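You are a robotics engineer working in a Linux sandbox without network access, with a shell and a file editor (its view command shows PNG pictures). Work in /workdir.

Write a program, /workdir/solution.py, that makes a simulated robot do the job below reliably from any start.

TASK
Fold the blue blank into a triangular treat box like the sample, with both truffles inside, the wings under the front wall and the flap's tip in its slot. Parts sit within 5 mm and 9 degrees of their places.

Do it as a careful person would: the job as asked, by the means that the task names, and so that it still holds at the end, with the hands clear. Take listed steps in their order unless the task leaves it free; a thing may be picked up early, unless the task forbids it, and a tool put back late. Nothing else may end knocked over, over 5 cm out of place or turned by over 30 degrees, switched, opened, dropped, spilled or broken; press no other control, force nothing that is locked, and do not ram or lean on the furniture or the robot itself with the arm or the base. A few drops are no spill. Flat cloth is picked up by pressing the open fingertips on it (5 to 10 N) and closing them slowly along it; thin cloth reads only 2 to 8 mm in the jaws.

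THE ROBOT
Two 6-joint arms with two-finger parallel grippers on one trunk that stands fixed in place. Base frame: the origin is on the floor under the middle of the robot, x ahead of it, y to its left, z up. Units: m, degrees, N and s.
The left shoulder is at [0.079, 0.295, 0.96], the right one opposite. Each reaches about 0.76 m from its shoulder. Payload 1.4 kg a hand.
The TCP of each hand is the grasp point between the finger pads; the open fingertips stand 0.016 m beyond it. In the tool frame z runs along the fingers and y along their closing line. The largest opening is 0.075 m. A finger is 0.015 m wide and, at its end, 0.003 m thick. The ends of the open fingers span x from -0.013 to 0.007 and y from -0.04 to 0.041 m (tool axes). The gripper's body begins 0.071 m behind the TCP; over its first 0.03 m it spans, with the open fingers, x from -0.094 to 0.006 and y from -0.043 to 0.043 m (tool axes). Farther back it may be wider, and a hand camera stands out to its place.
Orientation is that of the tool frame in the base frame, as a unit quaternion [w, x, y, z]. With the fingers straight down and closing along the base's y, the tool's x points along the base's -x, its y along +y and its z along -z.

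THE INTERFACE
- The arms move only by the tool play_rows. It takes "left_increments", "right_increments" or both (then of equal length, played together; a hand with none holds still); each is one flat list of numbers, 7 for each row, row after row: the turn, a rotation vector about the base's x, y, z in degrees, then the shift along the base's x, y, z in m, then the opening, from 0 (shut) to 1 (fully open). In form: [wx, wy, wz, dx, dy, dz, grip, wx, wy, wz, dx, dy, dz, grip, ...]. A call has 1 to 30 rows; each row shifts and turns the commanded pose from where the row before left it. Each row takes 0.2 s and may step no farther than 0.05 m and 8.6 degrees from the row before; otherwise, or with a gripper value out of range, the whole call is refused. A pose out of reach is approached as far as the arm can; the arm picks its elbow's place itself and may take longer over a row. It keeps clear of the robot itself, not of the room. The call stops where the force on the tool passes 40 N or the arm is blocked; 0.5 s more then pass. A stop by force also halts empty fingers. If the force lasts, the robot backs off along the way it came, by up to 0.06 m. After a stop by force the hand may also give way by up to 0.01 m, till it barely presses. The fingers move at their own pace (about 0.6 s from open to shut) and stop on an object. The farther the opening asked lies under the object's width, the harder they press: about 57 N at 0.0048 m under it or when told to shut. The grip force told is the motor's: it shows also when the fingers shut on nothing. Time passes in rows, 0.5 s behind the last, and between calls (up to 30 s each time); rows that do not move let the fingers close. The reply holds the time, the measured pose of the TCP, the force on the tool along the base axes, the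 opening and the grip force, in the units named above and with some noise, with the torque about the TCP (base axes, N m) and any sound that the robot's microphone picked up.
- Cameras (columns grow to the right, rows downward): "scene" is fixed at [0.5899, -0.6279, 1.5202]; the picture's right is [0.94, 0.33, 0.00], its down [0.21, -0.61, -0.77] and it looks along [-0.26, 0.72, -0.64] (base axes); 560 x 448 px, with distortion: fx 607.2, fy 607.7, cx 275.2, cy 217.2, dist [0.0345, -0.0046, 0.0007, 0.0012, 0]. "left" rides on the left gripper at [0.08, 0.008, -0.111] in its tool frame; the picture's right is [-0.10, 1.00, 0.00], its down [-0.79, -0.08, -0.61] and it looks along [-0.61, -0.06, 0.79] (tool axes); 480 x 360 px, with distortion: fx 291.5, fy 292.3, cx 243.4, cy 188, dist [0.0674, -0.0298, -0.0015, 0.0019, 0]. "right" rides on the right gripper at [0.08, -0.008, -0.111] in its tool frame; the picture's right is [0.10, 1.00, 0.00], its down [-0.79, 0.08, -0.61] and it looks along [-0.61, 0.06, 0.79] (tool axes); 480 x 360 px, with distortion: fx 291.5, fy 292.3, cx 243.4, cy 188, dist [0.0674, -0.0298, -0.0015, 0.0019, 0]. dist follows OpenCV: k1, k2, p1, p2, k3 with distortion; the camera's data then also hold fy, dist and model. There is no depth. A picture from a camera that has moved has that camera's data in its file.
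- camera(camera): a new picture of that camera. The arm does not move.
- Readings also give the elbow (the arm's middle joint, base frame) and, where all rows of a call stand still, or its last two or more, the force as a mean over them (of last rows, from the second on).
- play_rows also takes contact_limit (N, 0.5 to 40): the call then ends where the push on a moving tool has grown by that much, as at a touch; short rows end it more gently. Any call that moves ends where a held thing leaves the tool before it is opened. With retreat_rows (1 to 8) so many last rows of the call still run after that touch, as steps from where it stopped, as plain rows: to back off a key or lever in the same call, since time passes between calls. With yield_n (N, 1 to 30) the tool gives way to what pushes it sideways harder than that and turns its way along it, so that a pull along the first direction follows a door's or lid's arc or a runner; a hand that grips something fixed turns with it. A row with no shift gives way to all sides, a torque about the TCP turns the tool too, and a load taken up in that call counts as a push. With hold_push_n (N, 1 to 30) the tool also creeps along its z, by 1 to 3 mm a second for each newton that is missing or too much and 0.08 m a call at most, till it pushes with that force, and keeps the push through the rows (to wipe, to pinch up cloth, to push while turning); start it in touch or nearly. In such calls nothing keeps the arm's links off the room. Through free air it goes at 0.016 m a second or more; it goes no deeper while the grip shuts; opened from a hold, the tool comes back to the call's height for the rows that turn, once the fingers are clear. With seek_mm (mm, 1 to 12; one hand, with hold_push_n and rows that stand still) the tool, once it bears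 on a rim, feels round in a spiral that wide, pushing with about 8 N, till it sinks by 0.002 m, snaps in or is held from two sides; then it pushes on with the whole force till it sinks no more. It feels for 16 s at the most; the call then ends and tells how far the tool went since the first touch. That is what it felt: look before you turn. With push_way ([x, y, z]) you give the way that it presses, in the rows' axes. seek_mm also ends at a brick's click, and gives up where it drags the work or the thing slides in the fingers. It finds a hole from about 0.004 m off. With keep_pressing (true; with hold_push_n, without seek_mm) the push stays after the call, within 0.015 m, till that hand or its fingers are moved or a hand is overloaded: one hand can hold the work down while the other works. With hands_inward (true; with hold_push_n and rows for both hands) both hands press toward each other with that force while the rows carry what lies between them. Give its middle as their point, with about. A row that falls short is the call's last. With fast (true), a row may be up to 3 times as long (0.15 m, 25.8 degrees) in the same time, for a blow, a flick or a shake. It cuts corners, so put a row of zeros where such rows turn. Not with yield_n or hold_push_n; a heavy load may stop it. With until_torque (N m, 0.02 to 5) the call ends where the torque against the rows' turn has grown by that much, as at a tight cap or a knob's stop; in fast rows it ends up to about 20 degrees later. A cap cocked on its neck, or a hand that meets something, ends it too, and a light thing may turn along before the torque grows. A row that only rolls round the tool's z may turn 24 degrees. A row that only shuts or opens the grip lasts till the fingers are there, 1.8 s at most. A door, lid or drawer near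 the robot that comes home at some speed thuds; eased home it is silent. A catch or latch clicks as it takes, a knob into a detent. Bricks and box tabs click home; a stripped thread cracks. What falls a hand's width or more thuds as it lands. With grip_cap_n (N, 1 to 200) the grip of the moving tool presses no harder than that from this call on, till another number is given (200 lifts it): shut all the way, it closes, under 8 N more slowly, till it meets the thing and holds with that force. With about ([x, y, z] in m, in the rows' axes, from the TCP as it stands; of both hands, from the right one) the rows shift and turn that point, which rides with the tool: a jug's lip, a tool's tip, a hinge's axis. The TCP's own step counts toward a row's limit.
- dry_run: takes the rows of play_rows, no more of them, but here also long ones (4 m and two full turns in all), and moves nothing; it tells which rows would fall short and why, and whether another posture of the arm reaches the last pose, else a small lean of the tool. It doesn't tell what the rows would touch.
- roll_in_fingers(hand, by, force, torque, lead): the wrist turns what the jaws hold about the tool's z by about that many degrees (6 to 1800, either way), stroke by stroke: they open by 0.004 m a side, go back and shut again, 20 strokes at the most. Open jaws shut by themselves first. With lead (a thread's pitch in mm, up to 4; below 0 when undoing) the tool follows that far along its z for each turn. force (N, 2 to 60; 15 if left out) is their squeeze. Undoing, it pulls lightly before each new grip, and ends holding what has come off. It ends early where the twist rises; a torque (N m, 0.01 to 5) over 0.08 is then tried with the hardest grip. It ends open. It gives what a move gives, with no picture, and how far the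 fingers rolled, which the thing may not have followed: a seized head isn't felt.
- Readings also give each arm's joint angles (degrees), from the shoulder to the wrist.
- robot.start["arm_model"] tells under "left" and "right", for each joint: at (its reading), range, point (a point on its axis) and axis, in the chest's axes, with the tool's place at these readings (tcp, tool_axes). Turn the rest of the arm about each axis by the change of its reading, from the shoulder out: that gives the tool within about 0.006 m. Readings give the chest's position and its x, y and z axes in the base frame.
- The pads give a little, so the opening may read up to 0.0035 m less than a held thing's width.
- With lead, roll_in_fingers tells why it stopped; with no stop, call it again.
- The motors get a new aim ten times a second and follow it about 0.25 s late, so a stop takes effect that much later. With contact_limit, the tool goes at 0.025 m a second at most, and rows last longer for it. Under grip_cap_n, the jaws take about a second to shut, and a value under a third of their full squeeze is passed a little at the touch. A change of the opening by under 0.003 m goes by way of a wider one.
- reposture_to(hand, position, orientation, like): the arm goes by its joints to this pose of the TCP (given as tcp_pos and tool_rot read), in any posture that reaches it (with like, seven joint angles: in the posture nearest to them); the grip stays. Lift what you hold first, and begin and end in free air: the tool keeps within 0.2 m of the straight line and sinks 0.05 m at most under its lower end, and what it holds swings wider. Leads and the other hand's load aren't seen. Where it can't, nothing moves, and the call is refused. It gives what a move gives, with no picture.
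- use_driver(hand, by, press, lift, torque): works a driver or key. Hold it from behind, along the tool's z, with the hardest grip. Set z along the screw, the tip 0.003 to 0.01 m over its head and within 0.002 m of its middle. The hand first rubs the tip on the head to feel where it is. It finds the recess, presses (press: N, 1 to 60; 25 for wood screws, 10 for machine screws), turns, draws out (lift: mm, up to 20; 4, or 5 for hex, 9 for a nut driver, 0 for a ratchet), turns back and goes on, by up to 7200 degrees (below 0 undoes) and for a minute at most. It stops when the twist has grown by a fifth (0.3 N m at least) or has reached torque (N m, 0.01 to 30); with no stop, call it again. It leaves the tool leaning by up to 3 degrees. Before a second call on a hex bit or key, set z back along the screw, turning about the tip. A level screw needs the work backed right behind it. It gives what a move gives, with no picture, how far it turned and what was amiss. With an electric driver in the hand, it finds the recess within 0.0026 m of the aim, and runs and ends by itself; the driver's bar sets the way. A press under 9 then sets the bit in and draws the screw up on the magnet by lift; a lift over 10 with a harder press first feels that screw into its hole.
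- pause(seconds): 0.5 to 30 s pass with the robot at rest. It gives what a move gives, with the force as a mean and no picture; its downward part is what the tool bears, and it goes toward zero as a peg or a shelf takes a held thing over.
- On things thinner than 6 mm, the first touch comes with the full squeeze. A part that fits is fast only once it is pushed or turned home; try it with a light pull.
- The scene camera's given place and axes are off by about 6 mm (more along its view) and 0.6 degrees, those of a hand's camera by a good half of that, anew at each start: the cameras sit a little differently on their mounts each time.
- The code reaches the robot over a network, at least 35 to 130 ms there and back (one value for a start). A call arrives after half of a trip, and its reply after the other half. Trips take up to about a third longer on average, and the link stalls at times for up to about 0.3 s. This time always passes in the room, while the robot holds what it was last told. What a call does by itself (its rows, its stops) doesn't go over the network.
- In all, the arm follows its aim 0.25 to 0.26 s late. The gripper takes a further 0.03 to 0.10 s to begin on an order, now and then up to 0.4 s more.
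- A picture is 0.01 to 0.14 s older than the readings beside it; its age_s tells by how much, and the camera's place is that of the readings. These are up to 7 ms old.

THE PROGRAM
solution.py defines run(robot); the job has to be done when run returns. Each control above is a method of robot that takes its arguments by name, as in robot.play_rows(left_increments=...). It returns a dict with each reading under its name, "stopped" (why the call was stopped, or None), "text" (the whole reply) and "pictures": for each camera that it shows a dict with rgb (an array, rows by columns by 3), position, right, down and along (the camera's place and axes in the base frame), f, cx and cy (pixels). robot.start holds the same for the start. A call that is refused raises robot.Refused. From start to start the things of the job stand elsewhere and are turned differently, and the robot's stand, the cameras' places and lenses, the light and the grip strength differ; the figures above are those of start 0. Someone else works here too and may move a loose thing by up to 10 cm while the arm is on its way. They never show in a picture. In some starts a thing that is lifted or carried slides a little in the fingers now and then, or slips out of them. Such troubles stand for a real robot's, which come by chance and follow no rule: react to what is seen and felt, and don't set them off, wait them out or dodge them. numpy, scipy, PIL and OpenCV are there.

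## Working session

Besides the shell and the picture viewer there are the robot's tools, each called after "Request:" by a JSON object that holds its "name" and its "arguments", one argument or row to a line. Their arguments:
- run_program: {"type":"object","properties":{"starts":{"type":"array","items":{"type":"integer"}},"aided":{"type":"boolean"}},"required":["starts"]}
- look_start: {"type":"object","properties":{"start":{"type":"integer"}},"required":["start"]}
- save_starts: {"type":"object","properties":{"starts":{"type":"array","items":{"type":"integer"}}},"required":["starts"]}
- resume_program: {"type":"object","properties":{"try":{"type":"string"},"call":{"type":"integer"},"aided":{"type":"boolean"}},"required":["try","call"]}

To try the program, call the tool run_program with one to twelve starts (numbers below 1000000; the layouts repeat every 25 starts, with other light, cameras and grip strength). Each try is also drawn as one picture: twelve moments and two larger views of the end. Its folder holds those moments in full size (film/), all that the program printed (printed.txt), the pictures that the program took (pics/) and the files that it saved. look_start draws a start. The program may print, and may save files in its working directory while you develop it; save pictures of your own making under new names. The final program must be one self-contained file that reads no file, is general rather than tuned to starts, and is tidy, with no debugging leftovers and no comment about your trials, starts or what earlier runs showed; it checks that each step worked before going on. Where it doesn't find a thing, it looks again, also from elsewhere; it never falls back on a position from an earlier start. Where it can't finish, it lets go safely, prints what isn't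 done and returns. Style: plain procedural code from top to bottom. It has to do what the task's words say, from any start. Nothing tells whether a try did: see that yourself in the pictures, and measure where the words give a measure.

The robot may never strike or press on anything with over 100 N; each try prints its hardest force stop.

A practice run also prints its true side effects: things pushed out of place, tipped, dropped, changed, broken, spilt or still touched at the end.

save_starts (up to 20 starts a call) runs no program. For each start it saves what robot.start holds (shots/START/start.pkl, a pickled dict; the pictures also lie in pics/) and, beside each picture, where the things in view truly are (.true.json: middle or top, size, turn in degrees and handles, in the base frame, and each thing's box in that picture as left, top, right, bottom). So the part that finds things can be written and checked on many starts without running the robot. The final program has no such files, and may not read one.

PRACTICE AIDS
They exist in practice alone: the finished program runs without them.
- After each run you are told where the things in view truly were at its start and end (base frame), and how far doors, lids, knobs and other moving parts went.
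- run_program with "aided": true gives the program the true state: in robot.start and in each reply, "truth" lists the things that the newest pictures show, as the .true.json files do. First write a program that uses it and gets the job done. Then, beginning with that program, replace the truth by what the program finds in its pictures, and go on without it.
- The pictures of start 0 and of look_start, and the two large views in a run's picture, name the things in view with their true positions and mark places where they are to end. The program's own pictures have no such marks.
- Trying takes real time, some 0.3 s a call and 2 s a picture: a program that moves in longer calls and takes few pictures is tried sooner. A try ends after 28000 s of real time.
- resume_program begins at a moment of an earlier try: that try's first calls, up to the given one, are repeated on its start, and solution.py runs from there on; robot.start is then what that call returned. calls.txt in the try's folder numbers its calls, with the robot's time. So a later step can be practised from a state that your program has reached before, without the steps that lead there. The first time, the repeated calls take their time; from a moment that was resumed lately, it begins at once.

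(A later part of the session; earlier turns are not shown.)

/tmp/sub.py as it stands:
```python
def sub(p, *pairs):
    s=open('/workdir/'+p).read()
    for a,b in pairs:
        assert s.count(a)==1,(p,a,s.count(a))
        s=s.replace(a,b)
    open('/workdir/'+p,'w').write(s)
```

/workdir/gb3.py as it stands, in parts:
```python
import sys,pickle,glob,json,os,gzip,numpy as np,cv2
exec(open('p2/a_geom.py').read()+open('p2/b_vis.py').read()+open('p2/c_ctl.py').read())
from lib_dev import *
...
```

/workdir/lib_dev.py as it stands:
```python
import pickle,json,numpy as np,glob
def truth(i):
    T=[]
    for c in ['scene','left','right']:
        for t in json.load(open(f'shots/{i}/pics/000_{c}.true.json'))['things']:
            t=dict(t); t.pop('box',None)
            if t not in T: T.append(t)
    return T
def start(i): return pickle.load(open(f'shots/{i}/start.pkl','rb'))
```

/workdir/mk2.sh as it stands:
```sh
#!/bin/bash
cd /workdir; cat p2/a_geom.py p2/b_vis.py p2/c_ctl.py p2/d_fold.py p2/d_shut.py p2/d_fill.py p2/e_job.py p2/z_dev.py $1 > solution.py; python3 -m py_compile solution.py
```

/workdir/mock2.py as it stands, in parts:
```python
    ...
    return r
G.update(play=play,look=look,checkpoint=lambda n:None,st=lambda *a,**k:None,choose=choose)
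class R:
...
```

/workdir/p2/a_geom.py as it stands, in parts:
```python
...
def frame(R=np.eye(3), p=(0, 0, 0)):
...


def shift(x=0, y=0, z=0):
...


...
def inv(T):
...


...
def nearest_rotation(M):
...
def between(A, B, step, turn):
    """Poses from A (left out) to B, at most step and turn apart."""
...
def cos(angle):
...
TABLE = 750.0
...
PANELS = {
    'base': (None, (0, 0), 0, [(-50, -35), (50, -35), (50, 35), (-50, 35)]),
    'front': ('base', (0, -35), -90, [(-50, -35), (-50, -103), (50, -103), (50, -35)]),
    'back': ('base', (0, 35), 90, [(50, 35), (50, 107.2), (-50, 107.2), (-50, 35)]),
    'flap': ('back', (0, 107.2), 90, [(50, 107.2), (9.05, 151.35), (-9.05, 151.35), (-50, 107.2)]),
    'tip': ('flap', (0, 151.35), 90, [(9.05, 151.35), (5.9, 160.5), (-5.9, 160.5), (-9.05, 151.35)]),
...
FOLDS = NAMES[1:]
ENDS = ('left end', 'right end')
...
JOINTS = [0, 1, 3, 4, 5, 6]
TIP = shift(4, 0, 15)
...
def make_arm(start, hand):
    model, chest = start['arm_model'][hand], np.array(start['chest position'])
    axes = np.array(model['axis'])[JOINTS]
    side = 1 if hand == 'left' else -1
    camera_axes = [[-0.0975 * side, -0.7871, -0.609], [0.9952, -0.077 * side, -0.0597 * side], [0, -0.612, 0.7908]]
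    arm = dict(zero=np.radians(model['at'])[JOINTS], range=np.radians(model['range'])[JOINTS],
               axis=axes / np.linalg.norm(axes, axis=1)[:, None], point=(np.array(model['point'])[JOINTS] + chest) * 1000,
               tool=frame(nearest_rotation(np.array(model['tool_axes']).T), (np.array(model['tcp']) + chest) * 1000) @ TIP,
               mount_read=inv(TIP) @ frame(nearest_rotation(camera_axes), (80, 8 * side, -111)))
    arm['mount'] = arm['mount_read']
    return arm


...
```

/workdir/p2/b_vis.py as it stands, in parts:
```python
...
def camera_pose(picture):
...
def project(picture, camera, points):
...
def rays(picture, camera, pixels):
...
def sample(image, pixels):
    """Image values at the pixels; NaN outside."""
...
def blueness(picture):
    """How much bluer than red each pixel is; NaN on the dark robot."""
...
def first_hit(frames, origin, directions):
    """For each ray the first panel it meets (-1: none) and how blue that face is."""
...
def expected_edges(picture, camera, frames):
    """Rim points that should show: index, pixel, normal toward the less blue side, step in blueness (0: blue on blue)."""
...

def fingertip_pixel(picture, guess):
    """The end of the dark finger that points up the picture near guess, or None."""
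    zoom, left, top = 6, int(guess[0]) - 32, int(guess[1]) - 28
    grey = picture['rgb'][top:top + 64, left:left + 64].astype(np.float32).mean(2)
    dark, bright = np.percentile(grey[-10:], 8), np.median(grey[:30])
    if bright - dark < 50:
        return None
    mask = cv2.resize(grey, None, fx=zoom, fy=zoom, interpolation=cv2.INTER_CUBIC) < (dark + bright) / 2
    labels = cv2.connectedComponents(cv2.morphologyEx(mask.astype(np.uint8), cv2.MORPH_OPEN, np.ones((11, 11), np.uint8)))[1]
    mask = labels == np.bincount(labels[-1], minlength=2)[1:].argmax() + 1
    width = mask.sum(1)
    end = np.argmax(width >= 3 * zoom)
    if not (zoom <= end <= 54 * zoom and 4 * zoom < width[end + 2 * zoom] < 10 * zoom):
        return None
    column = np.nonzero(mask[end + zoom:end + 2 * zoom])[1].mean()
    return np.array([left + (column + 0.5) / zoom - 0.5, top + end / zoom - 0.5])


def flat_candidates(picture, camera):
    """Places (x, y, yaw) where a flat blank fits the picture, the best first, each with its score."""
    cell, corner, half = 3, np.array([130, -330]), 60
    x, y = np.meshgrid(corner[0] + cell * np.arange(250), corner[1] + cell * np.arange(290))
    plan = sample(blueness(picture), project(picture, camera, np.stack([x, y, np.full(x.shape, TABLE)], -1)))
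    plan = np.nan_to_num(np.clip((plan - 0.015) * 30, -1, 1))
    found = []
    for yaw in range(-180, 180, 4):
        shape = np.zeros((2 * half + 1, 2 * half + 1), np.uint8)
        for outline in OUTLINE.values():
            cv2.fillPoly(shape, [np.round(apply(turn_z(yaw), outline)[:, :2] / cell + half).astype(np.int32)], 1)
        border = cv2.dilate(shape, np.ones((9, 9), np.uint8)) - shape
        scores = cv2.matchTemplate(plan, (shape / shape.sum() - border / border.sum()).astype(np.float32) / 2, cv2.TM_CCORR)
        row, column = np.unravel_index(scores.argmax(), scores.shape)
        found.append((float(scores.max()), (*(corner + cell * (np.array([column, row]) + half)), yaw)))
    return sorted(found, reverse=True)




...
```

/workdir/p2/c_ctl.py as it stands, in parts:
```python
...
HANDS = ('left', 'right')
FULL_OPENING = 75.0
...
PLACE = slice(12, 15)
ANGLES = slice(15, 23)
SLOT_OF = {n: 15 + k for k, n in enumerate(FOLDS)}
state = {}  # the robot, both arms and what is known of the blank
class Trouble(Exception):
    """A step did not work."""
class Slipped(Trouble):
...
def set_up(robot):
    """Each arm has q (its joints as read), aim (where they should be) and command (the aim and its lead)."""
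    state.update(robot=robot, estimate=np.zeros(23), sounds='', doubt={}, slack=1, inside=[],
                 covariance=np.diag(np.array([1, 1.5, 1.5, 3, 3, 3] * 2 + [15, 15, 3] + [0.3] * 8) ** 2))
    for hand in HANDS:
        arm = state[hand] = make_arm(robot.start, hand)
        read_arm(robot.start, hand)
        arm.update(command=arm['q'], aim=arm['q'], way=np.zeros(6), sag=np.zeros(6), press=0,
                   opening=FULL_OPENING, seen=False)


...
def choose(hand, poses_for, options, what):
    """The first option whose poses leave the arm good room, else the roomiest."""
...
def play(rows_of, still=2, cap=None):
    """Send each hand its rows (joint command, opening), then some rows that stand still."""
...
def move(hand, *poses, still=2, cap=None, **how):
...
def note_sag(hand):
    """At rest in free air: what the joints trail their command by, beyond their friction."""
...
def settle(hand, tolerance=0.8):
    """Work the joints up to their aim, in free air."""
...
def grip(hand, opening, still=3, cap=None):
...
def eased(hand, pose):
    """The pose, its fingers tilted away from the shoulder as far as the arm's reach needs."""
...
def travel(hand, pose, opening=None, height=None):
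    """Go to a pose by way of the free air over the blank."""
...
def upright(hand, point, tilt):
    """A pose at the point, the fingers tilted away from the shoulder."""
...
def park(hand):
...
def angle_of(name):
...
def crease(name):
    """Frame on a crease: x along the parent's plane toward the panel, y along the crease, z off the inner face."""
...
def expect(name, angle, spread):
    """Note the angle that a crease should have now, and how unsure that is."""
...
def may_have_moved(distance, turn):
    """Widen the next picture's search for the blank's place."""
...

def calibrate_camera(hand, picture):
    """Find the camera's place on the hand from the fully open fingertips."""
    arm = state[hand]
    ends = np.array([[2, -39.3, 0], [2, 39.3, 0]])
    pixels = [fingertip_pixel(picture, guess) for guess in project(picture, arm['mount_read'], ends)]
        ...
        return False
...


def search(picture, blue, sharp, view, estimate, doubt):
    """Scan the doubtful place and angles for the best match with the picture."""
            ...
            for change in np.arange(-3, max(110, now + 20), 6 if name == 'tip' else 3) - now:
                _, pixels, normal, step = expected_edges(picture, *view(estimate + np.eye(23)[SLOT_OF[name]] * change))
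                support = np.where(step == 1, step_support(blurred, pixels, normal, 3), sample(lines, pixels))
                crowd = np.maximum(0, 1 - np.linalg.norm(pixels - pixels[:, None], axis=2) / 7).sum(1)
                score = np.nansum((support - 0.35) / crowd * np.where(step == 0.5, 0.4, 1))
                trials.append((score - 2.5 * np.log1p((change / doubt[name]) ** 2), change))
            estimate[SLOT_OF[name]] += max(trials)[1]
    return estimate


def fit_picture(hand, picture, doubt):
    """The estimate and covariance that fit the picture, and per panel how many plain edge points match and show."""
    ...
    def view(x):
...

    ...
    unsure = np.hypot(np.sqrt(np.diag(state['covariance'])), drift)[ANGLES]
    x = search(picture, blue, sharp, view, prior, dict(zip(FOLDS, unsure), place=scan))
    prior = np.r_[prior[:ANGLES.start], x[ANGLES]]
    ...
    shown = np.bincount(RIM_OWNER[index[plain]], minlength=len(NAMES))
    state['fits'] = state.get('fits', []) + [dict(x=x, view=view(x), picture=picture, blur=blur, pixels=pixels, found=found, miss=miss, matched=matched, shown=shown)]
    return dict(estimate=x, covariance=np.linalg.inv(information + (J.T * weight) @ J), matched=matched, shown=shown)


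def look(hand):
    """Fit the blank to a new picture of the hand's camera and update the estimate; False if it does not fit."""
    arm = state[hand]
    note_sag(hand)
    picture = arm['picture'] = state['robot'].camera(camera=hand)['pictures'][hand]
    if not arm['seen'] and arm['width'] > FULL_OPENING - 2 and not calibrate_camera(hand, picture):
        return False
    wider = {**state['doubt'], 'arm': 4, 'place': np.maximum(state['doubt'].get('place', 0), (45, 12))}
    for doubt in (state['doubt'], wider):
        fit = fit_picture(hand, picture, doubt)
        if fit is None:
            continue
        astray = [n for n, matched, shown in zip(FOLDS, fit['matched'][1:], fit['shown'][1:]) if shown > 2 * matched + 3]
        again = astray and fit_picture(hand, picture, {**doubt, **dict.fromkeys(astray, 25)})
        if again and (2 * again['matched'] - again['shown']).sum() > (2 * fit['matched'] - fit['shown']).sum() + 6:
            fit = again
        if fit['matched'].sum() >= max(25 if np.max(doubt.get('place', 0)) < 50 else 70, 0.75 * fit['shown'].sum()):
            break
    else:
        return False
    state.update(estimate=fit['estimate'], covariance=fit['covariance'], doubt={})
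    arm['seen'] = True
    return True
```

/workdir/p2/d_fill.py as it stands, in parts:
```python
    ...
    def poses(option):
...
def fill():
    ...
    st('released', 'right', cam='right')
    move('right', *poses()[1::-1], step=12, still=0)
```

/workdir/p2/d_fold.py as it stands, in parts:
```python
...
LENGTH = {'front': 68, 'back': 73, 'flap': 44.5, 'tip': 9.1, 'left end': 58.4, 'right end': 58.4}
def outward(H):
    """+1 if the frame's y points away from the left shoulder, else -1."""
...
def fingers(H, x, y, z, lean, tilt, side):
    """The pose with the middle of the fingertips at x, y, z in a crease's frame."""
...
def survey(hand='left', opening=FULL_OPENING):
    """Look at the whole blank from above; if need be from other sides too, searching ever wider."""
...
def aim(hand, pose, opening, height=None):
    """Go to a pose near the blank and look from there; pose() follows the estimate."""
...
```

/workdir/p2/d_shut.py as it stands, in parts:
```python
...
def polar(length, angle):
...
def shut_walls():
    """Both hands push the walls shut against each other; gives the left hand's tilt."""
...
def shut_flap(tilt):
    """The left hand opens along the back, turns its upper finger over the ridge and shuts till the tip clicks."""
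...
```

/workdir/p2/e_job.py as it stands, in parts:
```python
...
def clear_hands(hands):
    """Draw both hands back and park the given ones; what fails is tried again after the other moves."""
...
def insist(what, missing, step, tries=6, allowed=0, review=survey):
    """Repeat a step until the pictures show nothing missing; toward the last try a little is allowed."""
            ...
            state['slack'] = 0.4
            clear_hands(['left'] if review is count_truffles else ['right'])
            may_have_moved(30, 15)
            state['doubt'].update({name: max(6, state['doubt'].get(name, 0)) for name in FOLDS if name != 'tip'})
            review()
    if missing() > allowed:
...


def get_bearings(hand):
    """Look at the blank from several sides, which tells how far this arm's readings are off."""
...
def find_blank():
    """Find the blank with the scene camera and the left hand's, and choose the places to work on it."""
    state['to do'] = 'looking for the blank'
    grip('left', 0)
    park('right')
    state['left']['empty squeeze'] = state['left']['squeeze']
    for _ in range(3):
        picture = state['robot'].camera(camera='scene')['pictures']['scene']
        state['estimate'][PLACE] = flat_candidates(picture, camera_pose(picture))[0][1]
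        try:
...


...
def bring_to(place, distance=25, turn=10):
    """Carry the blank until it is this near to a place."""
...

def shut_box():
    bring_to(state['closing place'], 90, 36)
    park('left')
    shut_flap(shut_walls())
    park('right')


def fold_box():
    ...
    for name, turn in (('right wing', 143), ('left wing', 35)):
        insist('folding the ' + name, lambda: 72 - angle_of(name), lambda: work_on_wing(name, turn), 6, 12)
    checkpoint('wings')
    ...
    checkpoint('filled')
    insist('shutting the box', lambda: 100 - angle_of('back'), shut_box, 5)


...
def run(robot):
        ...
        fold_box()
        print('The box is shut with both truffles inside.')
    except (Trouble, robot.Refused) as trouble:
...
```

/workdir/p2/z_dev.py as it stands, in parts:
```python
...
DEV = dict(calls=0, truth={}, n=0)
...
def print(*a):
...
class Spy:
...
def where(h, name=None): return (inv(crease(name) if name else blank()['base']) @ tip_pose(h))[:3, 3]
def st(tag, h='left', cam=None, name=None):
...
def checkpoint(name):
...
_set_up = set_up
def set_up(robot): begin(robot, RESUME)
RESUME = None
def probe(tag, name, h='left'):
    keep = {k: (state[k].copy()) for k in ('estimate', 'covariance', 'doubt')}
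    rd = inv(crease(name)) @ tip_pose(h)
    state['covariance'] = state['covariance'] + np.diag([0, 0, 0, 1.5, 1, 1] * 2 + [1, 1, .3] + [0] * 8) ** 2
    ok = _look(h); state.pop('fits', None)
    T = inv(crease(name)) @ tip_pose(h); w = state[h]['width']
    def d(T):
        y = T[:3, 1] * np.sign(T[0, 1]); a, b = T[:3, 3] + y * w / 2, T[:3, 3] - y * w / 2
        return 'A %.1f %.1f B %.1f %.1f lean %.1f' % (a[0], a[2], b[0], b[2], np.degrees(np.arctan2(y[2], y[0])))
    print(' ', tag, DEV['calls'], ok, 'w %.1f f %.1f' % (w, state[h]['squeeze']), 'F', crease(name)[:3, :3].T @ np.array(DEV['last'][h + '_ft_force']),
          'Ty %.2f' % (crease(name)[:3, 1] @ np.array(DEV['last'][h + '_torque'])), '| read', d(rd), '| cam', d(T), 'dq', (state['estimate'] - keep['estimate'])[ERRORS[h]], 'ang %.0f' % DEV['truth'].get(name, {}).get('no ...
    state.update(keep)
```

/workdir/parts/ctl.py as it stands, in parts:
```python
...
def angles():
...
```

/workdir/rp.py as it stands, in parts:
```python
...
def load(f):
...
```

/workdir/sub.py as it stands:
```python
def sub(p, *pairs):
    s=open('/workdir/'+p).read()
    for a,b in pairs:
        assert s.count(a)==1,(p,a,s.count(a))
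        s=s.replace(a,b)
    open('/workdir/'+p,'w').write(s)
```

```bash
cd /workdir && cp -r p2 p2_bak14 && cat > evalfit2.py <<'EOF'
# evalfit2.py dir mode every runs... : refit saved looks; mode plain | kick
import sys,glob,gzip,pickle,time,numpy as np,cv2,zlib
cv2.setNumThreads(1)
d,mode,every=sys.argv[1:4]
G={}; exec(compile(''.join(open('/workdir/%s/%s.py'%(d,n)).read()+'\n' for n in 'a_geom b_vis c_ctl d_fold d_shut d_fill e_job z_dev'.split()),'dev','exec'),G); S=G['state']; FOLDS=G['FOLDS']
files=sorted(f for r in sys.argv[4:] for f in glob.glob('runs/%s_*/look_*.pkl'%r))[::int(every)]
res={}; t0=time.time()
for f in files:
    hand,before,pic,truth=pickle.load(gzip.open(f)); S.clear(); S.update(before)
    if not truth or not S[hand]['seen']: continue
    S[hand].setdefault('midblue',0.015); S[hand].setdefault('sag',np.zeros(6)); S[hand].setdefault('force',0)
    rng=np.random.default_rng(zlib.crc32(f.encode())); kicked=None
    if mode=='kick':
        S['estimate']=S['estimate'].copy()
        if rng.random()<.5: S['estimate'][12:15]+=rng.normal(0,4,3)
        else:
            kicked=rng.choice(['front','back','left end','right end','left wing','right wing']); k=G['SLOT_OF'][kicked]
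            S['estimate'][k]+=rng.uniform(10,25)*(rng.choice([-1,1]) if S['estimate'][k]>25 else 1)
    class R:
        def camera(s,camera): return {'pictures':pic}
    S['robot']=R(); ok=G['_look'](hand); fits=S.pop('fits',[]); fit=[x for x in fits if x['x'] is S['estimate']]
    res[f]=dict(ok=ok,n=len(fits),kicked=kicked,err={k:G['angle_of'](k)-truth[k]['now'] for k in FOLDS if k in truth},m=(fit[0]['matched'].sum(),fit[0]['shown'].sum()) if fit else None,place=S['estimate'][12:15].copy())
pickle.dump(res,open('ev_%s_%s.pkl'%(d,mode),'wb'))
print(d,mode,len(res),'looks %.2fs each'%((time.time()-t0)/len(res)),'fits %.2f'%np.mean([r['n'] for r in res.values()]),'fail',sum(not r['ok'] for r in res.values()),'share<.9:',sum(r['m'][0]<.9*r['m'][1] for r in res.values() if r['m']),
  ' '.join('%s:%d'%(G['short'](k),sum(abs(r['err'].get(k,0))>(9 if k=='tip' or 'wing' in k else 5) for r in res.values() if r['ok'])) for k in FOLDS))
EOF
python3 - <<'EOF'
from sub import sub
sub('p2/b_vis.py',
('''def fingertip_pixel(picture, guess):''', '''def cover(picture, tint, camera, frames):
    """How many blue cells of the picture the blank covers, less those where its blue faces would lie on something else."""
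    rows, columns = (v.ravel() for v in np.mgrid[4:tint.shape[0]:8, 4:tint.shape[1]:8])
    level = first_hit(frames, camera[:3, 3], rays(picture, camera, np.c_[columns, rows]))[1]
    seen = np.nan_to_num(tint[rows, columns])
    return seen[level == 1].sum() + np.maximum(seen[level == 0.5], 0).sum()


def fingertip_pixel(picture, guess):'''))
s=open('p2/c_ctl.py').read()
a=s.index("    state['fits'] = state.get")
s=s[:a]+'''    state['fits'] = state.get('fits', []) + [dict(x=x, view=view(x), picture=picture, blur=blur, pixels=pixels, found=found, miss=miss, matched=matched, shown=shown)]
    worth = (2 * matched - shown).sum() + cover(picture, np.clip((blue - arm['midblue']) * 20, -1, 1), *view(x)) / 2
    return dict(estimate=x, covariance=np.linalg.inv(information + (J.T * weight) @ J), matched=matched, shown=shown,
                worth=worth, midblue=np.median(sample(blue, pixels[plain])) if plain.any() else 0)


def look(hand):
    """Fit the blank to a new picture of the hand's camera and update the estimate; False if it does not fit.

    If the fit is poor, others are tried in which more has changed than expected; they must do clearly better."""
    arm, fits = state[hand], []
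    note_sag(hand)
    picture = arm['picture'] = state['robot'].camera(camera=hand)['pictures'][hand]
    wider = {**state['doubt'], 'arm': 4, 'place': np.maximum(state['doubt'].get('place', 0), (45, 12))}
    for handicap, doubt in ((0, state['doubt']), (10, wider)):
        fit = fit_picture(hand, picture, doubt)
        if fit is None:
            continue
        astray = [n for n, matched, shown in zip(FOLDS, fit['matched'][1:], fit['shown'][1:]) if shown > 2 * matched + 3]
        again = astray and fit_picture(hand, picture, {**doubt, **dict.fromkeys(astray, 25)})
        least = 25 if np.max(doubt.get('place', 0)) < 50 else 70
        fits += [(each['worth'] - handicap - extra, each) for extra, each in ((0, fit), (6, again))
                 if each and each['matched'].sum() >= max(least, 0.75 * each['shown'].sum())]
        if fit['matched'].sum() >= max(least, 0.9 * fit['shown'].sum()):
            break
    if not fits:
        return False
    fit = max(fits, key=lambda pair: pair[0])[1]
    state.update(estimate=fit['estimate'], covariance=fit['covariance'], doubt={})
    arm.update(seen=True, midblue=0.7 * arm['midblue'] + 0.3 * fit['midblue'])
    return True
'''
s=s.replace("opening=FULL_OPENING, seen=False)","opening=FULL_OPENING, seen=False, midblue=0.015)")
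open('p2/c_ctl.py','w').write(s)
EOF
export OMP_NUM_THREADS=1 OPENBLAS_NUM_THREADS=1
(timeout 560 python3 evalfit2.py p2_bak14 plain 3 076 081 085 > e1.txt 2>&1 &) ; timeout 560 python3 evalfit2.py p2 plain 3 076 081 085; sleep 5; cat e1.txt
```

```text
p2 plain 620 looks 0.35s each fits 1.12 fail 5 share<.9: 22 front:7 back:3 flap:22 tip:3 Rend:1 Lend:4 Rwing:2 Lwing:26
p2_bak14 plain 620 looks 0.32s each fits 1.07 fail 5 share<.9: 27 front:8 back:4 flap:22 tip:3 Rend:1 Lend:6 Rwing:2 Lwing:26
```

```bash
cd /workdir && export OMP_NUM_THREADS=1 OPENBLAS_NUM_THREADS=1
(timeout 570 python3 evalfit2.py p2_bak14 kick 3 076 081 085 > e1.txt 2>&1 &) ; timeout 570 python3 evalfit2.py p2 kick 3 076 081 085; sleep 5; cat e1.txt
cat > cmp.py <<'EOF'
import pickle,sys,collections,numpy as np
A,B=(pickle.load(open('ev_%s_%s.pkl'%(d,sys.argv[3]),'rb')) for d in sys.argv[1:3])
def bad(r): return {k:round(e) for k,e in r['err'].items() if abs(e)>(9 if k=='tip' or 'wing' in k else 5)} if r['ok'] else 'fail'
w=[f for f in A if f in B and len(bad(B[f]))>len(bad(A[f]))]; b=[f for f in A if f in B and len(bad(B[f]))<len(bad(A[f]))]
print('better',len(b),'worse',len(w))
for f in w: print(f[5:-4],B[f]['kicked'],bad(A[f]),A[f]['m'],bad(B[f]),B[f]['m'])
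for R in (A,B):
    c=collections.Counter(); n=collections.Counter()
    for r in R.values(): n[r['kicked']]+=1; c[r['kicked']]+= bool(r['kicked'] in bad(r) if r['kicked'] and r['ok'] else (not r['ok'] or r['m'][0]<.9*r['m'][1]))
    print({str(k):'%d/%d'%(c[k],n[k]) for k in n})
EOF
python3 cmp.py p2_bak14 p2 kick;  python3 cmp.py p2_bak14 p2 plain
```

```text
p2 kick 620 looks 0.71s each fits 2.21 fail 5 share<.9: 41 front:19 back:29 flap:23 tip:6 Rend:11 Lend:40 Rwing:42 Lwing:76
p2_bak14 kick 620 looks 0.53s each fits 1.69 fail 5 share<.9: 75 front:20 back:34 flap:24 tip:7 Rend:12 Lend:41 Rwing:42 Lwing:75
better 9 worse 3
076_start7/look_088 right end {'right end': -22} (np.int64(102), np.int64(128)) {'right end': -22, 'right wing': 23} (np.int64(108), np.int64(134))
081_start18/look_375 back {} (np.int64(112), np.int64(126)) {'tip': -24} (np.int64(111), np.int64(113))
085_start26/look_179 left end {'left end': 9} (np.int64(102), np.int64(128)) {'left end': 6, 'left wing': -11} (np.int64(105), np.int64(120))
{'left wing': '46/64', 'left end': '35/61', 'None': '48/297', 'right end': '9/48', 'right wing': '34/61', 'front': '11/43', 'back': '26/46'}
{'left wing': '46/64', 'left end': '35/61', 'None': '16/297', 'right end': '9/48', 'right wing': '34/61', 'front': '11/43', 'back': '25/46'}
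better 3 worse 0
{'None': '32/620'}
{'None': '27/620'}
```

```bash
cd /workdir && export OMP_NUM_THREADS=1 OPENBLAS_NUM_THREADS=1 && python3 - <<'EOF'
from sub import sub
sub('p2/c_ctl.py',
("""        again = astray and fit_picture(hand, picture, {**doubt, **dict.fromkeys(astray, 25)})
""","""        parents = {PANELS[n][0]: 12 for n in astray if n != 'tip'}
        again = astray and fit_picture(hand, picture, {**doubt, **parents, **dict.fromkeys(astray, 25)})
"""))
EOF
rm -rf p2b; cp -r p2 p2b; python3 - <<'EOF'
from sub import sub
sub('p2b/c_ctl.py',
("def search(picture, blue, sharp, view, estimate, doubt):","def search(picture, blue, tint, sharp, view, estimate, doubt):"),
("""                _, pixels, normal, step = expected_edges(picture, *view(estimate + np.eye(23)[SLOT_OF[name]] * change))
""","""                camera, frames = view(estimate + np.eye(23)[SLOT_OF[name]] * change)
                _, pixels, normal, step = expected_edges(picture, camera, frames)
"""),
("""np.where(step == 0.5, 0.4, 1))
""","""np.where(step == 0.5, 0.4, 1))
                score += cover(picture, tint, camera, frames) / 4
"""),
("    x = search(picture, blue, sharp, view,","    tint = np.clip((blue - arm['midblue']) * 20, -1, 1)\n    x = search(picture, blue, tint, sharp, view,"),
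("cover(picture, np.clip((blue - arm['midblue']) * 20, -1, 1), *view(x))","cover(picture, tint, *view(x))"))
EOF
cp ev_p2_kick.pkl ev_v1_kick.pkl; cp ev_p2_plain.pkl ev_v1_plain.pkl
(python3 evalfit2.py p2b kick 3 076 081 085;  python3 evalfit2.py p2b plain 3 076 081 085) > e1.txt 2>&1 &
(python3 evalfit2.py p2 kick 3 076 081 085; python3 evalfit2.py p2 plain 3 076 081 085) > e2.txt 2>&1; wait; cat e1.txt e2.txt; for d in p2 p2b; do for m in kick plain; do python3 cmp.py v1 $d $m; done; done
```

```text
Still running in the background as job /tmp/bash_jobs.1000/b6cc0995449b (pid 13274).
```

```bash
cat /tmp/bash_jobs.1000/b6cc0995449b/stdout | sed 's/np.int64//g'; cat /tmp/bash_jobs.1000/b6cc0995449b/stderr
```

```text
p2b kick 620 looks 1.06s each fits 2.21 fail 5 share<.9: 25 front:18 back:26 flap:24 tip:7 Rend:8 Lend:36 Rwing:38 Lwing:72
p2b plain 620 looks 0.42s each fits 1.11 fail 5 share<.9: 19 front:4 back:3 flap:22 tip:3 Rend:2 Lend:4 Rwing:2 Lwing:26
p2 kick 620 looks 0.77s each fits 2.21 fail 5 share<.9: 26 front:18 back:26 flap:23 tip:6 Rend:8 Lend:36 Rwing:38 Lwing:72
p2 plain 620 looks 0.35s each fits 1.12 fail 5 share<.9: 21 front:7 back:3 flap:22 tip:3 Rend:4 Lend:4 Rwing:2 Lwing:26
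better 14 worse 3
081_start20/look_509 left end {'front': -22, 'flap': 10, 'left end': 25} ((35), (43)) {'front': -22, 'flap': 10, 'right end': -8, 'left end': 25} ((42), (46))
081_start21/look_496 None {'front': -20, 'flap': 10} ((40), (47)) {'front': -20, 'flap': 10, 'right end': -6} ((43), (49))
085_start25/look_487 left wing {'front': -15, 'flap': 5, 'left wing': -24} ((55), (67)) {'front': -15, 'flap': 5, 'right end': -9, 'left wing': -16} ((61), (64))
{'left wing': '46/64', 'left end': '35/61', 'None': '16/297', 'right end': '9/48', 'right wing': '34/61', 'front': '11/43', 'back': '25/46'}
{'left wing': '45/64', 'left end': '31/61', 'None': '16/297', 'right end': '3/48', 'right wing': '34/61', 'front': '11/43', 'back': '22/46'}
better 0 worse 3
076_start7/look_486 None {'front': -18, 'flap': 7} ((52), (66)) {'front': -18, 'flap': 7, 'right end': -8} ((57), (66))
081_start21/look_496 None {'front': -20, 'flap': 10} ((39), (47)) {'front': -20, 'flap': 10, 'right end': -6} ((43), (48))
085_start25/look_487 None {'front': -15, 'flap': 5} ((54), (61)) {'front': -15, 'flap': 5, 'right end': -9} ((60), (62))
{'None': '27/620'}
{'None': '26/620'}
better 14 worse 5
076_start12/look_367 None {} ((92), (92)) {'tip': 16} ((78), (82))
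076_start7/look_486 None {'front': -17} ((51), (60)) {'front': -15, 'flap': 8} ((55), (60))
081_start20/look_509 left end {'front': -22, 'flap': 10, 'left end': 25} ((35), (43)) {'front': -22, 'flap': 11, 'right end': -8, 'left end': 25} ((42), (46))
081_start21/look_496 None {'front': -20, 'flap': 10} ((40), (47)) {'front': -20, 'flap': 10, 'right end': -6} ((43), (49))
085_start25/look_487 left wing {'front': -15, 'flap': 5, 'left wing': -24} ((55), (67)) {'front': -15, 'flap': 8, 'right end': -7, 'left wing': -13} ((62), (64))
{'left wing': '46/64', 'left end': '35/61', 'None': '16/297', 'right end': '9/48', 'right wing': '34/61', 'front': '11/43', 'back': '25/46'}
{'left wing': '45/64', 'left end': '31/61', 'None': '15/297', 'right end': '3/48', 'right wing': '34/61', 'front': '11/43', 'back': '22/46'}
better 3 worse 2
081_start13/look_476 None {} ((161), (161)) {'flap': 6} ((160), (160))
081_start21/look_496 None {'front': -20, 'flap': 10} ((39), (47)) {'front': -20, 'flap': 10, 'right end': -6} ((43), (48))
{'None': '27/620'}
{'None': '24/620'}
```

```bash
cd /workdir && rm -rf p2b && cat > t12.py <<'EOF'
from rp import *
import gzip,pickle,re
for run in sorted(glob.glob('runs/08[15]_*')):
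    L=open(run+'/log.txt').read().split('\n'); out=[]
    for i,l in enumerate(L):
        if 'rolled 1' in l:
            name='right wing' if 'Rwing' in l else 'left wing'
            looks=[int(x.split()[1]) for x in L[i:] if x.startswith('Ll')][:3]
            e=[]
            for c in looks[1:]:
                hand,before,pic,truth=pickle.load(gzip.open(run+'/look_%03d.pkl'%c)); e.append(before['estimate'][SLOT_OF[name]])
            out.append('%s %.0f: %.0f %.0f'%(name[0],truth[name]['now'],*e))
    print(' | '.join(out),end=' || ')
EOF
python3 t12.py
cat > t13.py <<'EOF'
from rp import *
from lib_dev import truth
for i in list(range(0,40))+[102,107]:
    p=start(i)['pictures']['scene']; cam=camera_pose(p)
    x, y = np.meshgrid(130 + 3 * np.arange(250), -330 + 3 * np.arange(290))
    plan = sample(blueness(p), project(p, cam, np.stack([x, y, np.full(x.shape, TABLE)], -1)))
    b=[t for t in truth(i) if t['name']=='blue box blank'][0]['centre']
    print('%.2f/%.2f'%(np.nanmedian(plan),np.nanmedian(plan[np.hypot(x-b[0]*1000,y-b[1]*1000)<30])-np.nanmedian(plan)),end=' ')
EOF
echo; python3 t13.py 2>/dev/null
```

```text
r 82: 74 79 | l 83: 75 73 || r 83: 79 80 | l 75: 78 78 || r 68: 71 70 | r 82: 76 77 | l 83: 85 85 || r 82: 81 82 | l 83: 87 87 || r 83: 81 82 | l 83: -0 -0 || r 83: 81 82 | l 82: 91 92 || r 84: 81 82 | l 84: 91 94 || r 83: 82 81 | l 82: 81 76 || r 83: 83 83 | l 84: 81 81 || r 82: 79 80 | l 84: 75 79 || r 84: 82 83 | l 84: 81 83 || r 83: 80 80 | l 84: 86 86 || r 82: 81 81 | l 83: 93 94 || r 83: 83 82 | l 82: 87 88 || r 84: 86 83 | l 82: 85 80 || r 82: 79 80 | l 83: 72 72 || 
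-0.09/0.18 -0.08/0.18 -0.08/0.18 -0.10/0.18 -0.08/0.18 -0.07/0.18 -0.05/0.18 -0.07/0.18 -0.09/0.18 -0.11/0.18 -0.09/0.19 -0.07/0.18 -0.03/0.18 -0.11/0.18 -0.02/0.17 -0.10/0.18 -0.15/0.19 -0.08/0.18 -0.06/0.18 -0.09/0.18 -0.11/0.19 -0.07/0.18 -0.07/0.18 -0.07/0.18 -0.10/0.19 -0.11/0.18 -0.04/0.17 -0.07/0.18 -0.09/0.18 -0.08/0.18 -0.06/0.18 -0.06/0.18 -0.06/0.18 -0.08/0.19 -0.08/0.18 -0.09/0.17 -0.07/0.18 -0.07/0.18 -0.09/0.18 -0.10/0.18 -0.09/0.18 -0.08/0.17 
```

```bash
cd /workdir && python3 - <<'EOF'
from sub import sub
sub('p2/b_vis.py',
("    plan = np.nan_to_num(np.clip((plan - 0.015) * 30, -1, 1))\n", "    plan = np.nan_to_num(np.clip((plan - np.nanmedian(plan) - 0.09) * 30, -1, 1))\n"))
s=open('p2/c_ctl.py').read()
a,b=s.index('def calibrate_camera('),s.index('def search(')
s=s[:a]+'''def camera_place(arm, picture):
    """Where the camera sits on the hand, going by the fully open fingertips in its picture; None if they do not show."""
    ends = np.array([[2, -39.3, 0], [2, 39.3, 0]])
    pixels = [fingertip_pixel(picture, guess) for guess in project(picture, arm['mount_read'], ends)]
    if pixels[0] is None or pixels[1] is None:
        return None
    d = rays(picture, arm['mount_read'], pixels)
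    depth = np.linalg.lstsq(np.c_[-d[0], d[1]], ends[1] - ends[0], rcond=None)[0]
    place = ends.mean(0) - depth @ d / 2
    return place if np.linalg.norm(place - arm['mount_read'][:3, 3]) < 20 else None


def calibrate_camera(hand):
    """Take pictures over several spots until two agree on the camera's place, and park the hand."""
    arm, places = state[hand], []
    for x, y in ((440, 320), (340, 400), (440, 420), (470, 240), (380, 260), (300, 330), (500, 340), (400, 480)):
        travel(hand, eased(hand, upright(hand, (x, y if hand == 'left' else -y, TABLE + 190), 0)), FULL_OPENING)
        place = camera_place(arm, state['robot'].camera(camera=hand)['pictures'][hand])
        if place is None:
            continue
        for other in places:
            if np.linalg.norm(place - other) < 1.2:
                arm['mount'] = frame(arm['mount_read'][:3, :3], (place + other) / 2)
                return park(hand)
        places.append(place)
    raise Trouble('the %s camera does not show the fingertips' % hand)


'''+s[b:]
open('p2/c_ctl.py','w').write(s)
sub('p2/a_geom.py',
("""    arm = dict(zero=np.radians(model['at'])[JOINTS], range=np.radians(model['range'])[JOINTS],
               axis=axes / np.linalg.norm(axes, axis=1)[:, None], point=(np.array(model['point'])[JOINTS] + chest) * 1000,
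               tool=frame(nearest_rotation(np.array(model['tool_axes']).T), (np.array(model['tcp']) + chest) * 1000) @ TIP,
               mount_read=inv(TIP) @ frame(nearest_rotation(camera_axes), (80, 8 * side, -111)))
    arm['mount'] = arm['mount_read']
    return arm
""","""    return dict(zero=np.radians(model['at'])[JOINTS], range=np.radians(model['range'])[JOINTS],
                axis=axes / np.linalg.norm(axes, axis=1)[:, None], point=(np.array(model['point'])[JOINTS] + chest) * 1000,
                tool=frame(nearest_rotation(np.array(model['tool_axes']).T), (np.array(model['tcp']) + chest) * 1000) @ TIP,
                mount_read=inv(TIP) @ frame(nearest_rotation(camera_axes), (80, 8 * side, -111)))
"""))
sub('p2/c_ctl.py',
('''def camera_place(arm, picture):''','''def may_have_bent(*names):
    """Have the next picture searched for these creases' angles."""
    state['doubt'].update({name: max(6, state['doubt'].get(name, 0)) for name in names})


def camera_place(arm, picture):'''))
sub('p2/d_fill.py',
("""    move('right', *poses()[1::-1], step=12, still=0)
""","""    move('right', *poses()[1::-1], step=12, still=0)
    may_have_moved(12, 8)
    may_have_bent('front', *ENDS)
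"""))
s=open('p2/d_shut.py').read().rstrip('\n')+'''


def press_ends():
    """Both hands push the ends inward against each other, with the sides of their shut fingers."""
    def at_end(hand, angle, lean, tilt, side):
        x, z = polar(36, angle) + polar(3.5, angle - 90)
        return fingers(crease(hand + ' end'), x, 0, z, -lean, tilt, side)

    def beside(hand, *hold):
        clear = LENGTH['left end'] * max(0, cos(angle_of(hand + ' end'))) + 10
        return shift(*clear * crease(hand + ' end')[:3, 0]) @ at_end(hand, 90, *hold)
    angle = 94 if angle_of('back') > 100 else 100
    options = {'left': [(22, 0, -1), (22, 12, -1), (22, 25, -1), (22, 25, 1), (22, 35, 1)],
               'right': [(lean, tilt, 1) for lean in (22, 17, 12) for tilt in (35, 40, 45, 50, 55)]}
    holds = {hand: choose(hand, lambda hold: [shift(z=35) @ beside(hand, *hold), at_end(hand, angle, *hold)],
                          options[hand], 'the %s end' % hand) for hand in HANDS}
    print('   holds', holds)
    for hand in HANDS[::-1]:
        aim(hand, lambda: shift(z=35) @ beside(hand, *holds[hand]), 30)
        move(hand, beside(hand, *holds[hand]), opening=0, step=10)
        settle(hand, 1.5)
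        st('beside', hand, cam=hand, name=hand + ' end')
    play({hand: plan(hand, between(beside(hand, *holds[hand]), at_end(hand, angle, *holds[hand]), 3, 5)) for hand in HANDS}, 4)
    st('pressed %s' % where('left', 'left end'), 'right', cam='right', name='right end')
    for name in ENDS:
        expect(name, 92, 10)
    may_have_moved(12, 8)
    play({hand: plan(hand, [beside(hand, *holds[hand]), shift(z=35) @ beside(hand, *holds[hand])], step=8) for hand in HANDS})
'''
open('p2/d_shut.py','w').write(s)
sub('p2/e_job.py',
("""            clear_hands(['left'] if review is count_truffles else ['right'])
            may_have_moved(30, 15)
            state['doubt'].update({name: max(6, state['doubt'].get(name, 0)) for name in FOLDS if name != 'tip'})
""","""            clear_hands(['left'] if review is count_truffles else ['right'])
            may_have_moved(30, 15)
            may_have_bent(*set(FOLDS) - {'tip'})
"""),
("""    state['to do'] = 'looking for the blank'
    grip('left', 0)
    park('right')
    state['left']['empty squeeze'] = state['left']['squeeze']
    for _ in range(3):
""","""    state['to do'] = 'looking for the blank'
    grip('left', 0)
    calibrate_camera('right')
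    state['left']['empty squeeze'] = state['left']['squeeze']
    calibrate_camera('left')
    for _ in range(3):
"""),
('''def shut_box():
    bring_to(state['closing place'], 90, 36)
    park('left')
    shut_flap(shut_walls())
    park('right')
''','''def inspect_box():
    """Look with both hands: the left one's camera shows the long walls best, the right one's the ends."""
    park('right')
    may_have_bent('front', 'back')
    survey('left')
    park('left')
    may_have_bent(*ENDS)
    survey('right')
    park('right')


def shut_box():
    """Shut the walls and the flap; press the ends in if they lean outward."""
    bring_to(state['closing place'], 90, 36)
    park('left')
    if angle_of('back') > 100 or min(map(angle_of, ENDS)) < 80:
        press_ends()
    else:
        shut_flap(shut_walls())
'''),
("""    insist('shutting the box', lambda: 100 - angle_of('back'), shut_box, 5)
""","""    inspect_box()
    insist('shutting the box', lambda: max(105 - angle_of('back'), 85 - min(map(angle_of, ENDS))), shut_box, 8, 4, inspect_box)
"""),
("72 - angle_of(name)","74 - angle_of(name)"),
)
sub('p2/z_dev.py',("RESUME = None","""RESUME = None
def bootstrap(robot, number, inside=2):
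    class Start:
        start = {**pickle.load(open('/workdir/shots/%d/start.pkl' % number, 'rb')), **robot.start}
        Refused = robot.Refused
        def __getattr__(s, n): return getattr(robot, n)
    _set_up(Spy(Start())); r = state['robot']
    for c in ('left', 'right', 'scene'): r.camera(camera=c)
    T = DEV['truth']; b = T['blue box blank']
    state['estimate'][PLACE] = (*np.array(b['centre'][:2]) * 1000, b['yaw'])
    state['estimate'][ANGLES] = [T[n]['now'] if n in T else 90 for n in FOLDS]
    state['home'] = state['estimate'][PLACE][:2].copy(); state['closing place'] = np.array([*state['home'], -26])
    state['left']['empty squeeze'] = 45; state['inside'] = [np.zeros(3)] * inside
    for h in HANDS[::-1]: calibrate_camera(h)
    for h in HANDS: get_bearings(h); park(h)
"""))
EOF
cat > e40.py <<'EOF'
def set_up(robot): bootstrap(robot, 102)
def fold_box():
    checkpoint('boot')
    inspect_box()
    insist('shutting the box', lambda: max(105 - angle_of('back'), 85 - min(map(angle_of, ENDS))), shut_box, 8, 4, inspect_box)
EOF
python3 - <<'EOF'
s=open('/workdir/mock2.py').read()
s=s.replace("G.update(play=play,","G['camera_place']=lambda a,p:a['mount_read'][:3,3]\n_sf=G['shut_flap']\ndef sf(t): _sf(t); G['expect']('left end',75,1); G['expect']('right end',75,1)\nif __import__('os').environ.get('ENDS'): G['shut_flap']=sf\nG.update(play=play,")
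open('/workdir/mock2.py','w').write(s)
EOF
./mk2.sh e25.py; export OMP_NUM_THREADS=1 OPENBLAS_NUM_THREADS=1; (ENDS=1 W="the left end,the right end" timeout 560 python mock2.py $(seq 0 12) > m1.txt 2>&1 &); ENDS=1 W="the left end,the right end" timeout 560 python mock2.py $(seq 13 24) > m2.txt 2>&1; sleep 20; cat m1.txt m2.txt | sed -E 's/(left end|right end):([0-9]+|\([0-9]+,[0-9]+\)) //g; s/The box is shut with both truffles inside.//' | cut -c1-200
```

```text
# 0 left end:(22,0,-1) right end:(22,50,1) <<   [440. 170. -26.] >> OK 245 lift/truffle dish:1 press_ends/gold truffle:2
# 1 left end:(22,0,-1) right end:(22,50,1) <<   [480.  81. -26.] >> OK 235 
# 2 left end:(22,0,-1) right end:(22,50,1) <<   [458. 159. -26.] >> OK 248 
# 3 left end:(22,0,-1) right end:(22,45,1) <<   [458.  96. -26.] >> OK 238 raise_wall/finished sam:9 turn_tip/finished sam:6
# 4 left end:(22,0,-1) right end:(22,50,1) <<   [480.  90. -26.] >> OK 238 
# 5 left end:(22,0,-1) right end:(22,50,1) <<   [455. 147. -26.] >> OK 242 
# 6 << folding the ends: the right end is out of reach ['insist', 'work_on_ends', 'fold', 'choose', 'choose'] [535.  75.  48.] >> left end:(22,0,-1) right end:(22,50,1) <<   [480.  84. -26.] >> OK 233
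# 7 left end:(22,0,-1) right end:(22,45,1) <<   [458.  90. -26.] >> OK 238 
# 8 left end:(22,0,-1) right end:(22,55,1) <<   [480. 126. -26.] >> OK 235 
# 9 left end:(22,0,-1) right end:(22,40,1) <<   [458.   6. -26.] >> OK 259 
# 10 left end:(22,0,-1) right end:(22,50,1) <<   [443. 168. -26.] >> OK 242 
# 11 left end:(22,0,-1) right end:(22,55,1) <<   [479. 156. -26.] >> OK 249 press_ends/gold truffle:-5
# 12 left end:(22,0,-1) right end:(12,55,1) <<   [480. 188. -26.] >> OK 255 

# 13 left end:(22,0,-1) right end:(22,55,1) <<   [440. 200. -26.] >> OK 242 press_ends/gold truffle:7 press_ends/truffle dish:6
# 14 left end:(22,0,-1) right end:(22,55,1) <<   [458. 173. -26.] >> OK 242 shut_walls/truffle dish:5 press_ends/gold truffle:-6 press_ends/truffle dish:6
# 15 left end:(22,0,-1) right end:(22,55,1) <<   [480. 150. -26.] >> OK 249 
# 16 left end:(22,0,-1) right end:(22,45,1) <<   [473.  69. -26.] >> OK 245 push_flat/truffle dish:-4
# 17 left end:(22,0,-1) right end:(22,35,1) <<   [415. 105. -26.] >> OK 238 raise_wall/finished sam:4 turn_tip/finished sam:2
# 18 left end:(22,0,-1) right end:(22,45,1) <<   [479.  36. -26.] >> OK 250 turn_tip/finished sam:8
# 19 left end:(22,0,-1) right end:(22,40,1) <<   [455.  54. -26.] >> OK 245 
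# 20 left end:(22,0,-1) right end:(22,55,1) <<   [480. 156. -26.] >> OK 255 turn_tip/finished sam:4 sweep_back/finished sam:6
# 21 left end:(22,0,-1) right end:(22,50,1) <<   [446. 170. -26.] >> OK 245 
# 22 left end:(22,0,-1) right end:(22,50,1) <<   [443. 185. -26.] >> OK 248 
# 23 left end:(22,0,-1) right end:(22,50,1) <<   [449. 168. -26.] >> OK 245 
# 24 left end:(22,0,-1) right end:(22,45,1) <<   [449.  99. -26.] >> OK 238 
```

```bash
cd /workdir; ls; cat mk2.sh; cat e40.py; wc p2/*.py
```

```text
__pycache__
a.png
an1.py
an2.py
an3.py
an4.py
an5.py
an6.py
an7.py
an8.py
b.png
ba.py
cmp.py
digest.sh
doe.py
e1.py
e1.txt
e10.py
e11.py
e12.py
e13.py
e14.py
e15.py
e16.py
e17.py
e18.py
e19.py
e2.py
e2.txt
e20.py
e21.py
e22.py
e23.py
e24.py
e25.py
e26.py
e27.py
e28.py
e3.py
e30.py
e31.py
e32.py
e33.py
e34.py
e35.py
e4.py
e40.py
e5.py
ev_p2_bak14_kick.pkl
ev_p2_bak14_plain.pkl
ev_p2_kick.pkl
ev_p2_plain.pkl
ev_p2b_kick.pkl
ev_p2b_plain.pkl
ev_v1_kick.pkl
ev_v1_plain.pkl
evalfit.py
evalfit2.py
final.py
final_v1.py
forces.txt
g_070_start0.png
g_070_start1.png
g_070_start2.png
g_070_start4.png
gb.py
gb2.py
gb3.py
geo.py
jerr.py
kin.py
lib_dev.py
lifts.py
m0.png
m1.txt
m12.png
m18.png
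m2.txt
m6.png
mk.sh
mk2.sh
mock.py
mock2.py
mock3.py
moved.py
obs.pkl
opts.py
out.sh
p2
p2_bak10
p2_bak11
p2_bak12
p2_bak13
p2_bak14
p2_bak8
p2_bak9
parts
pic.py
pics
probe.py
rect.py
relook.py
rp.py
runs
s433.pkl
shots
show.py
solution.py
start0
sub.py
t1.py
t10.py
t11.py
t12.py
t13.py
t2.py
t3.py
t4.py
t5.py
t6.py
t7.py
t8.py
t9.py
three.py
tips.py
top.py
tri.py
#!/bin/bash
cd /workdir; cat p2/a_geom.py p2/b_vis.py p2/c_ctl.py p2/d_fold.py p2/d_shut.py p2/d_fill.py p2/e_job.py p2/z_dev.py $1 > solution.py; python3 -m py_compile solution.py
def set_up(robot): bootstrap(robot, 102)
def fold_box():
    checkpoint('boot')
    inspect_box()
    insist('shutting the box', lambda: max(105 - angle_of('back'), 85 - min(map(angle_of, ENDS))), shut_box, 8, 4, inspect_box)
  181   865  6407 p2/a_geom.py
  196  1437 10984 p2/b_vis.py
  428  2489 20209 p2/c_ctl.py
  157   947  7394 p2/d_fill.py
  383  2585 19252 p2/d_fold.py
  173  1201  9348 p2/d_shut.py
  234   946  8440 p2/e_job.py
  100   843  6668 p2/z_dev.py
 1852 11313 88702 total
```

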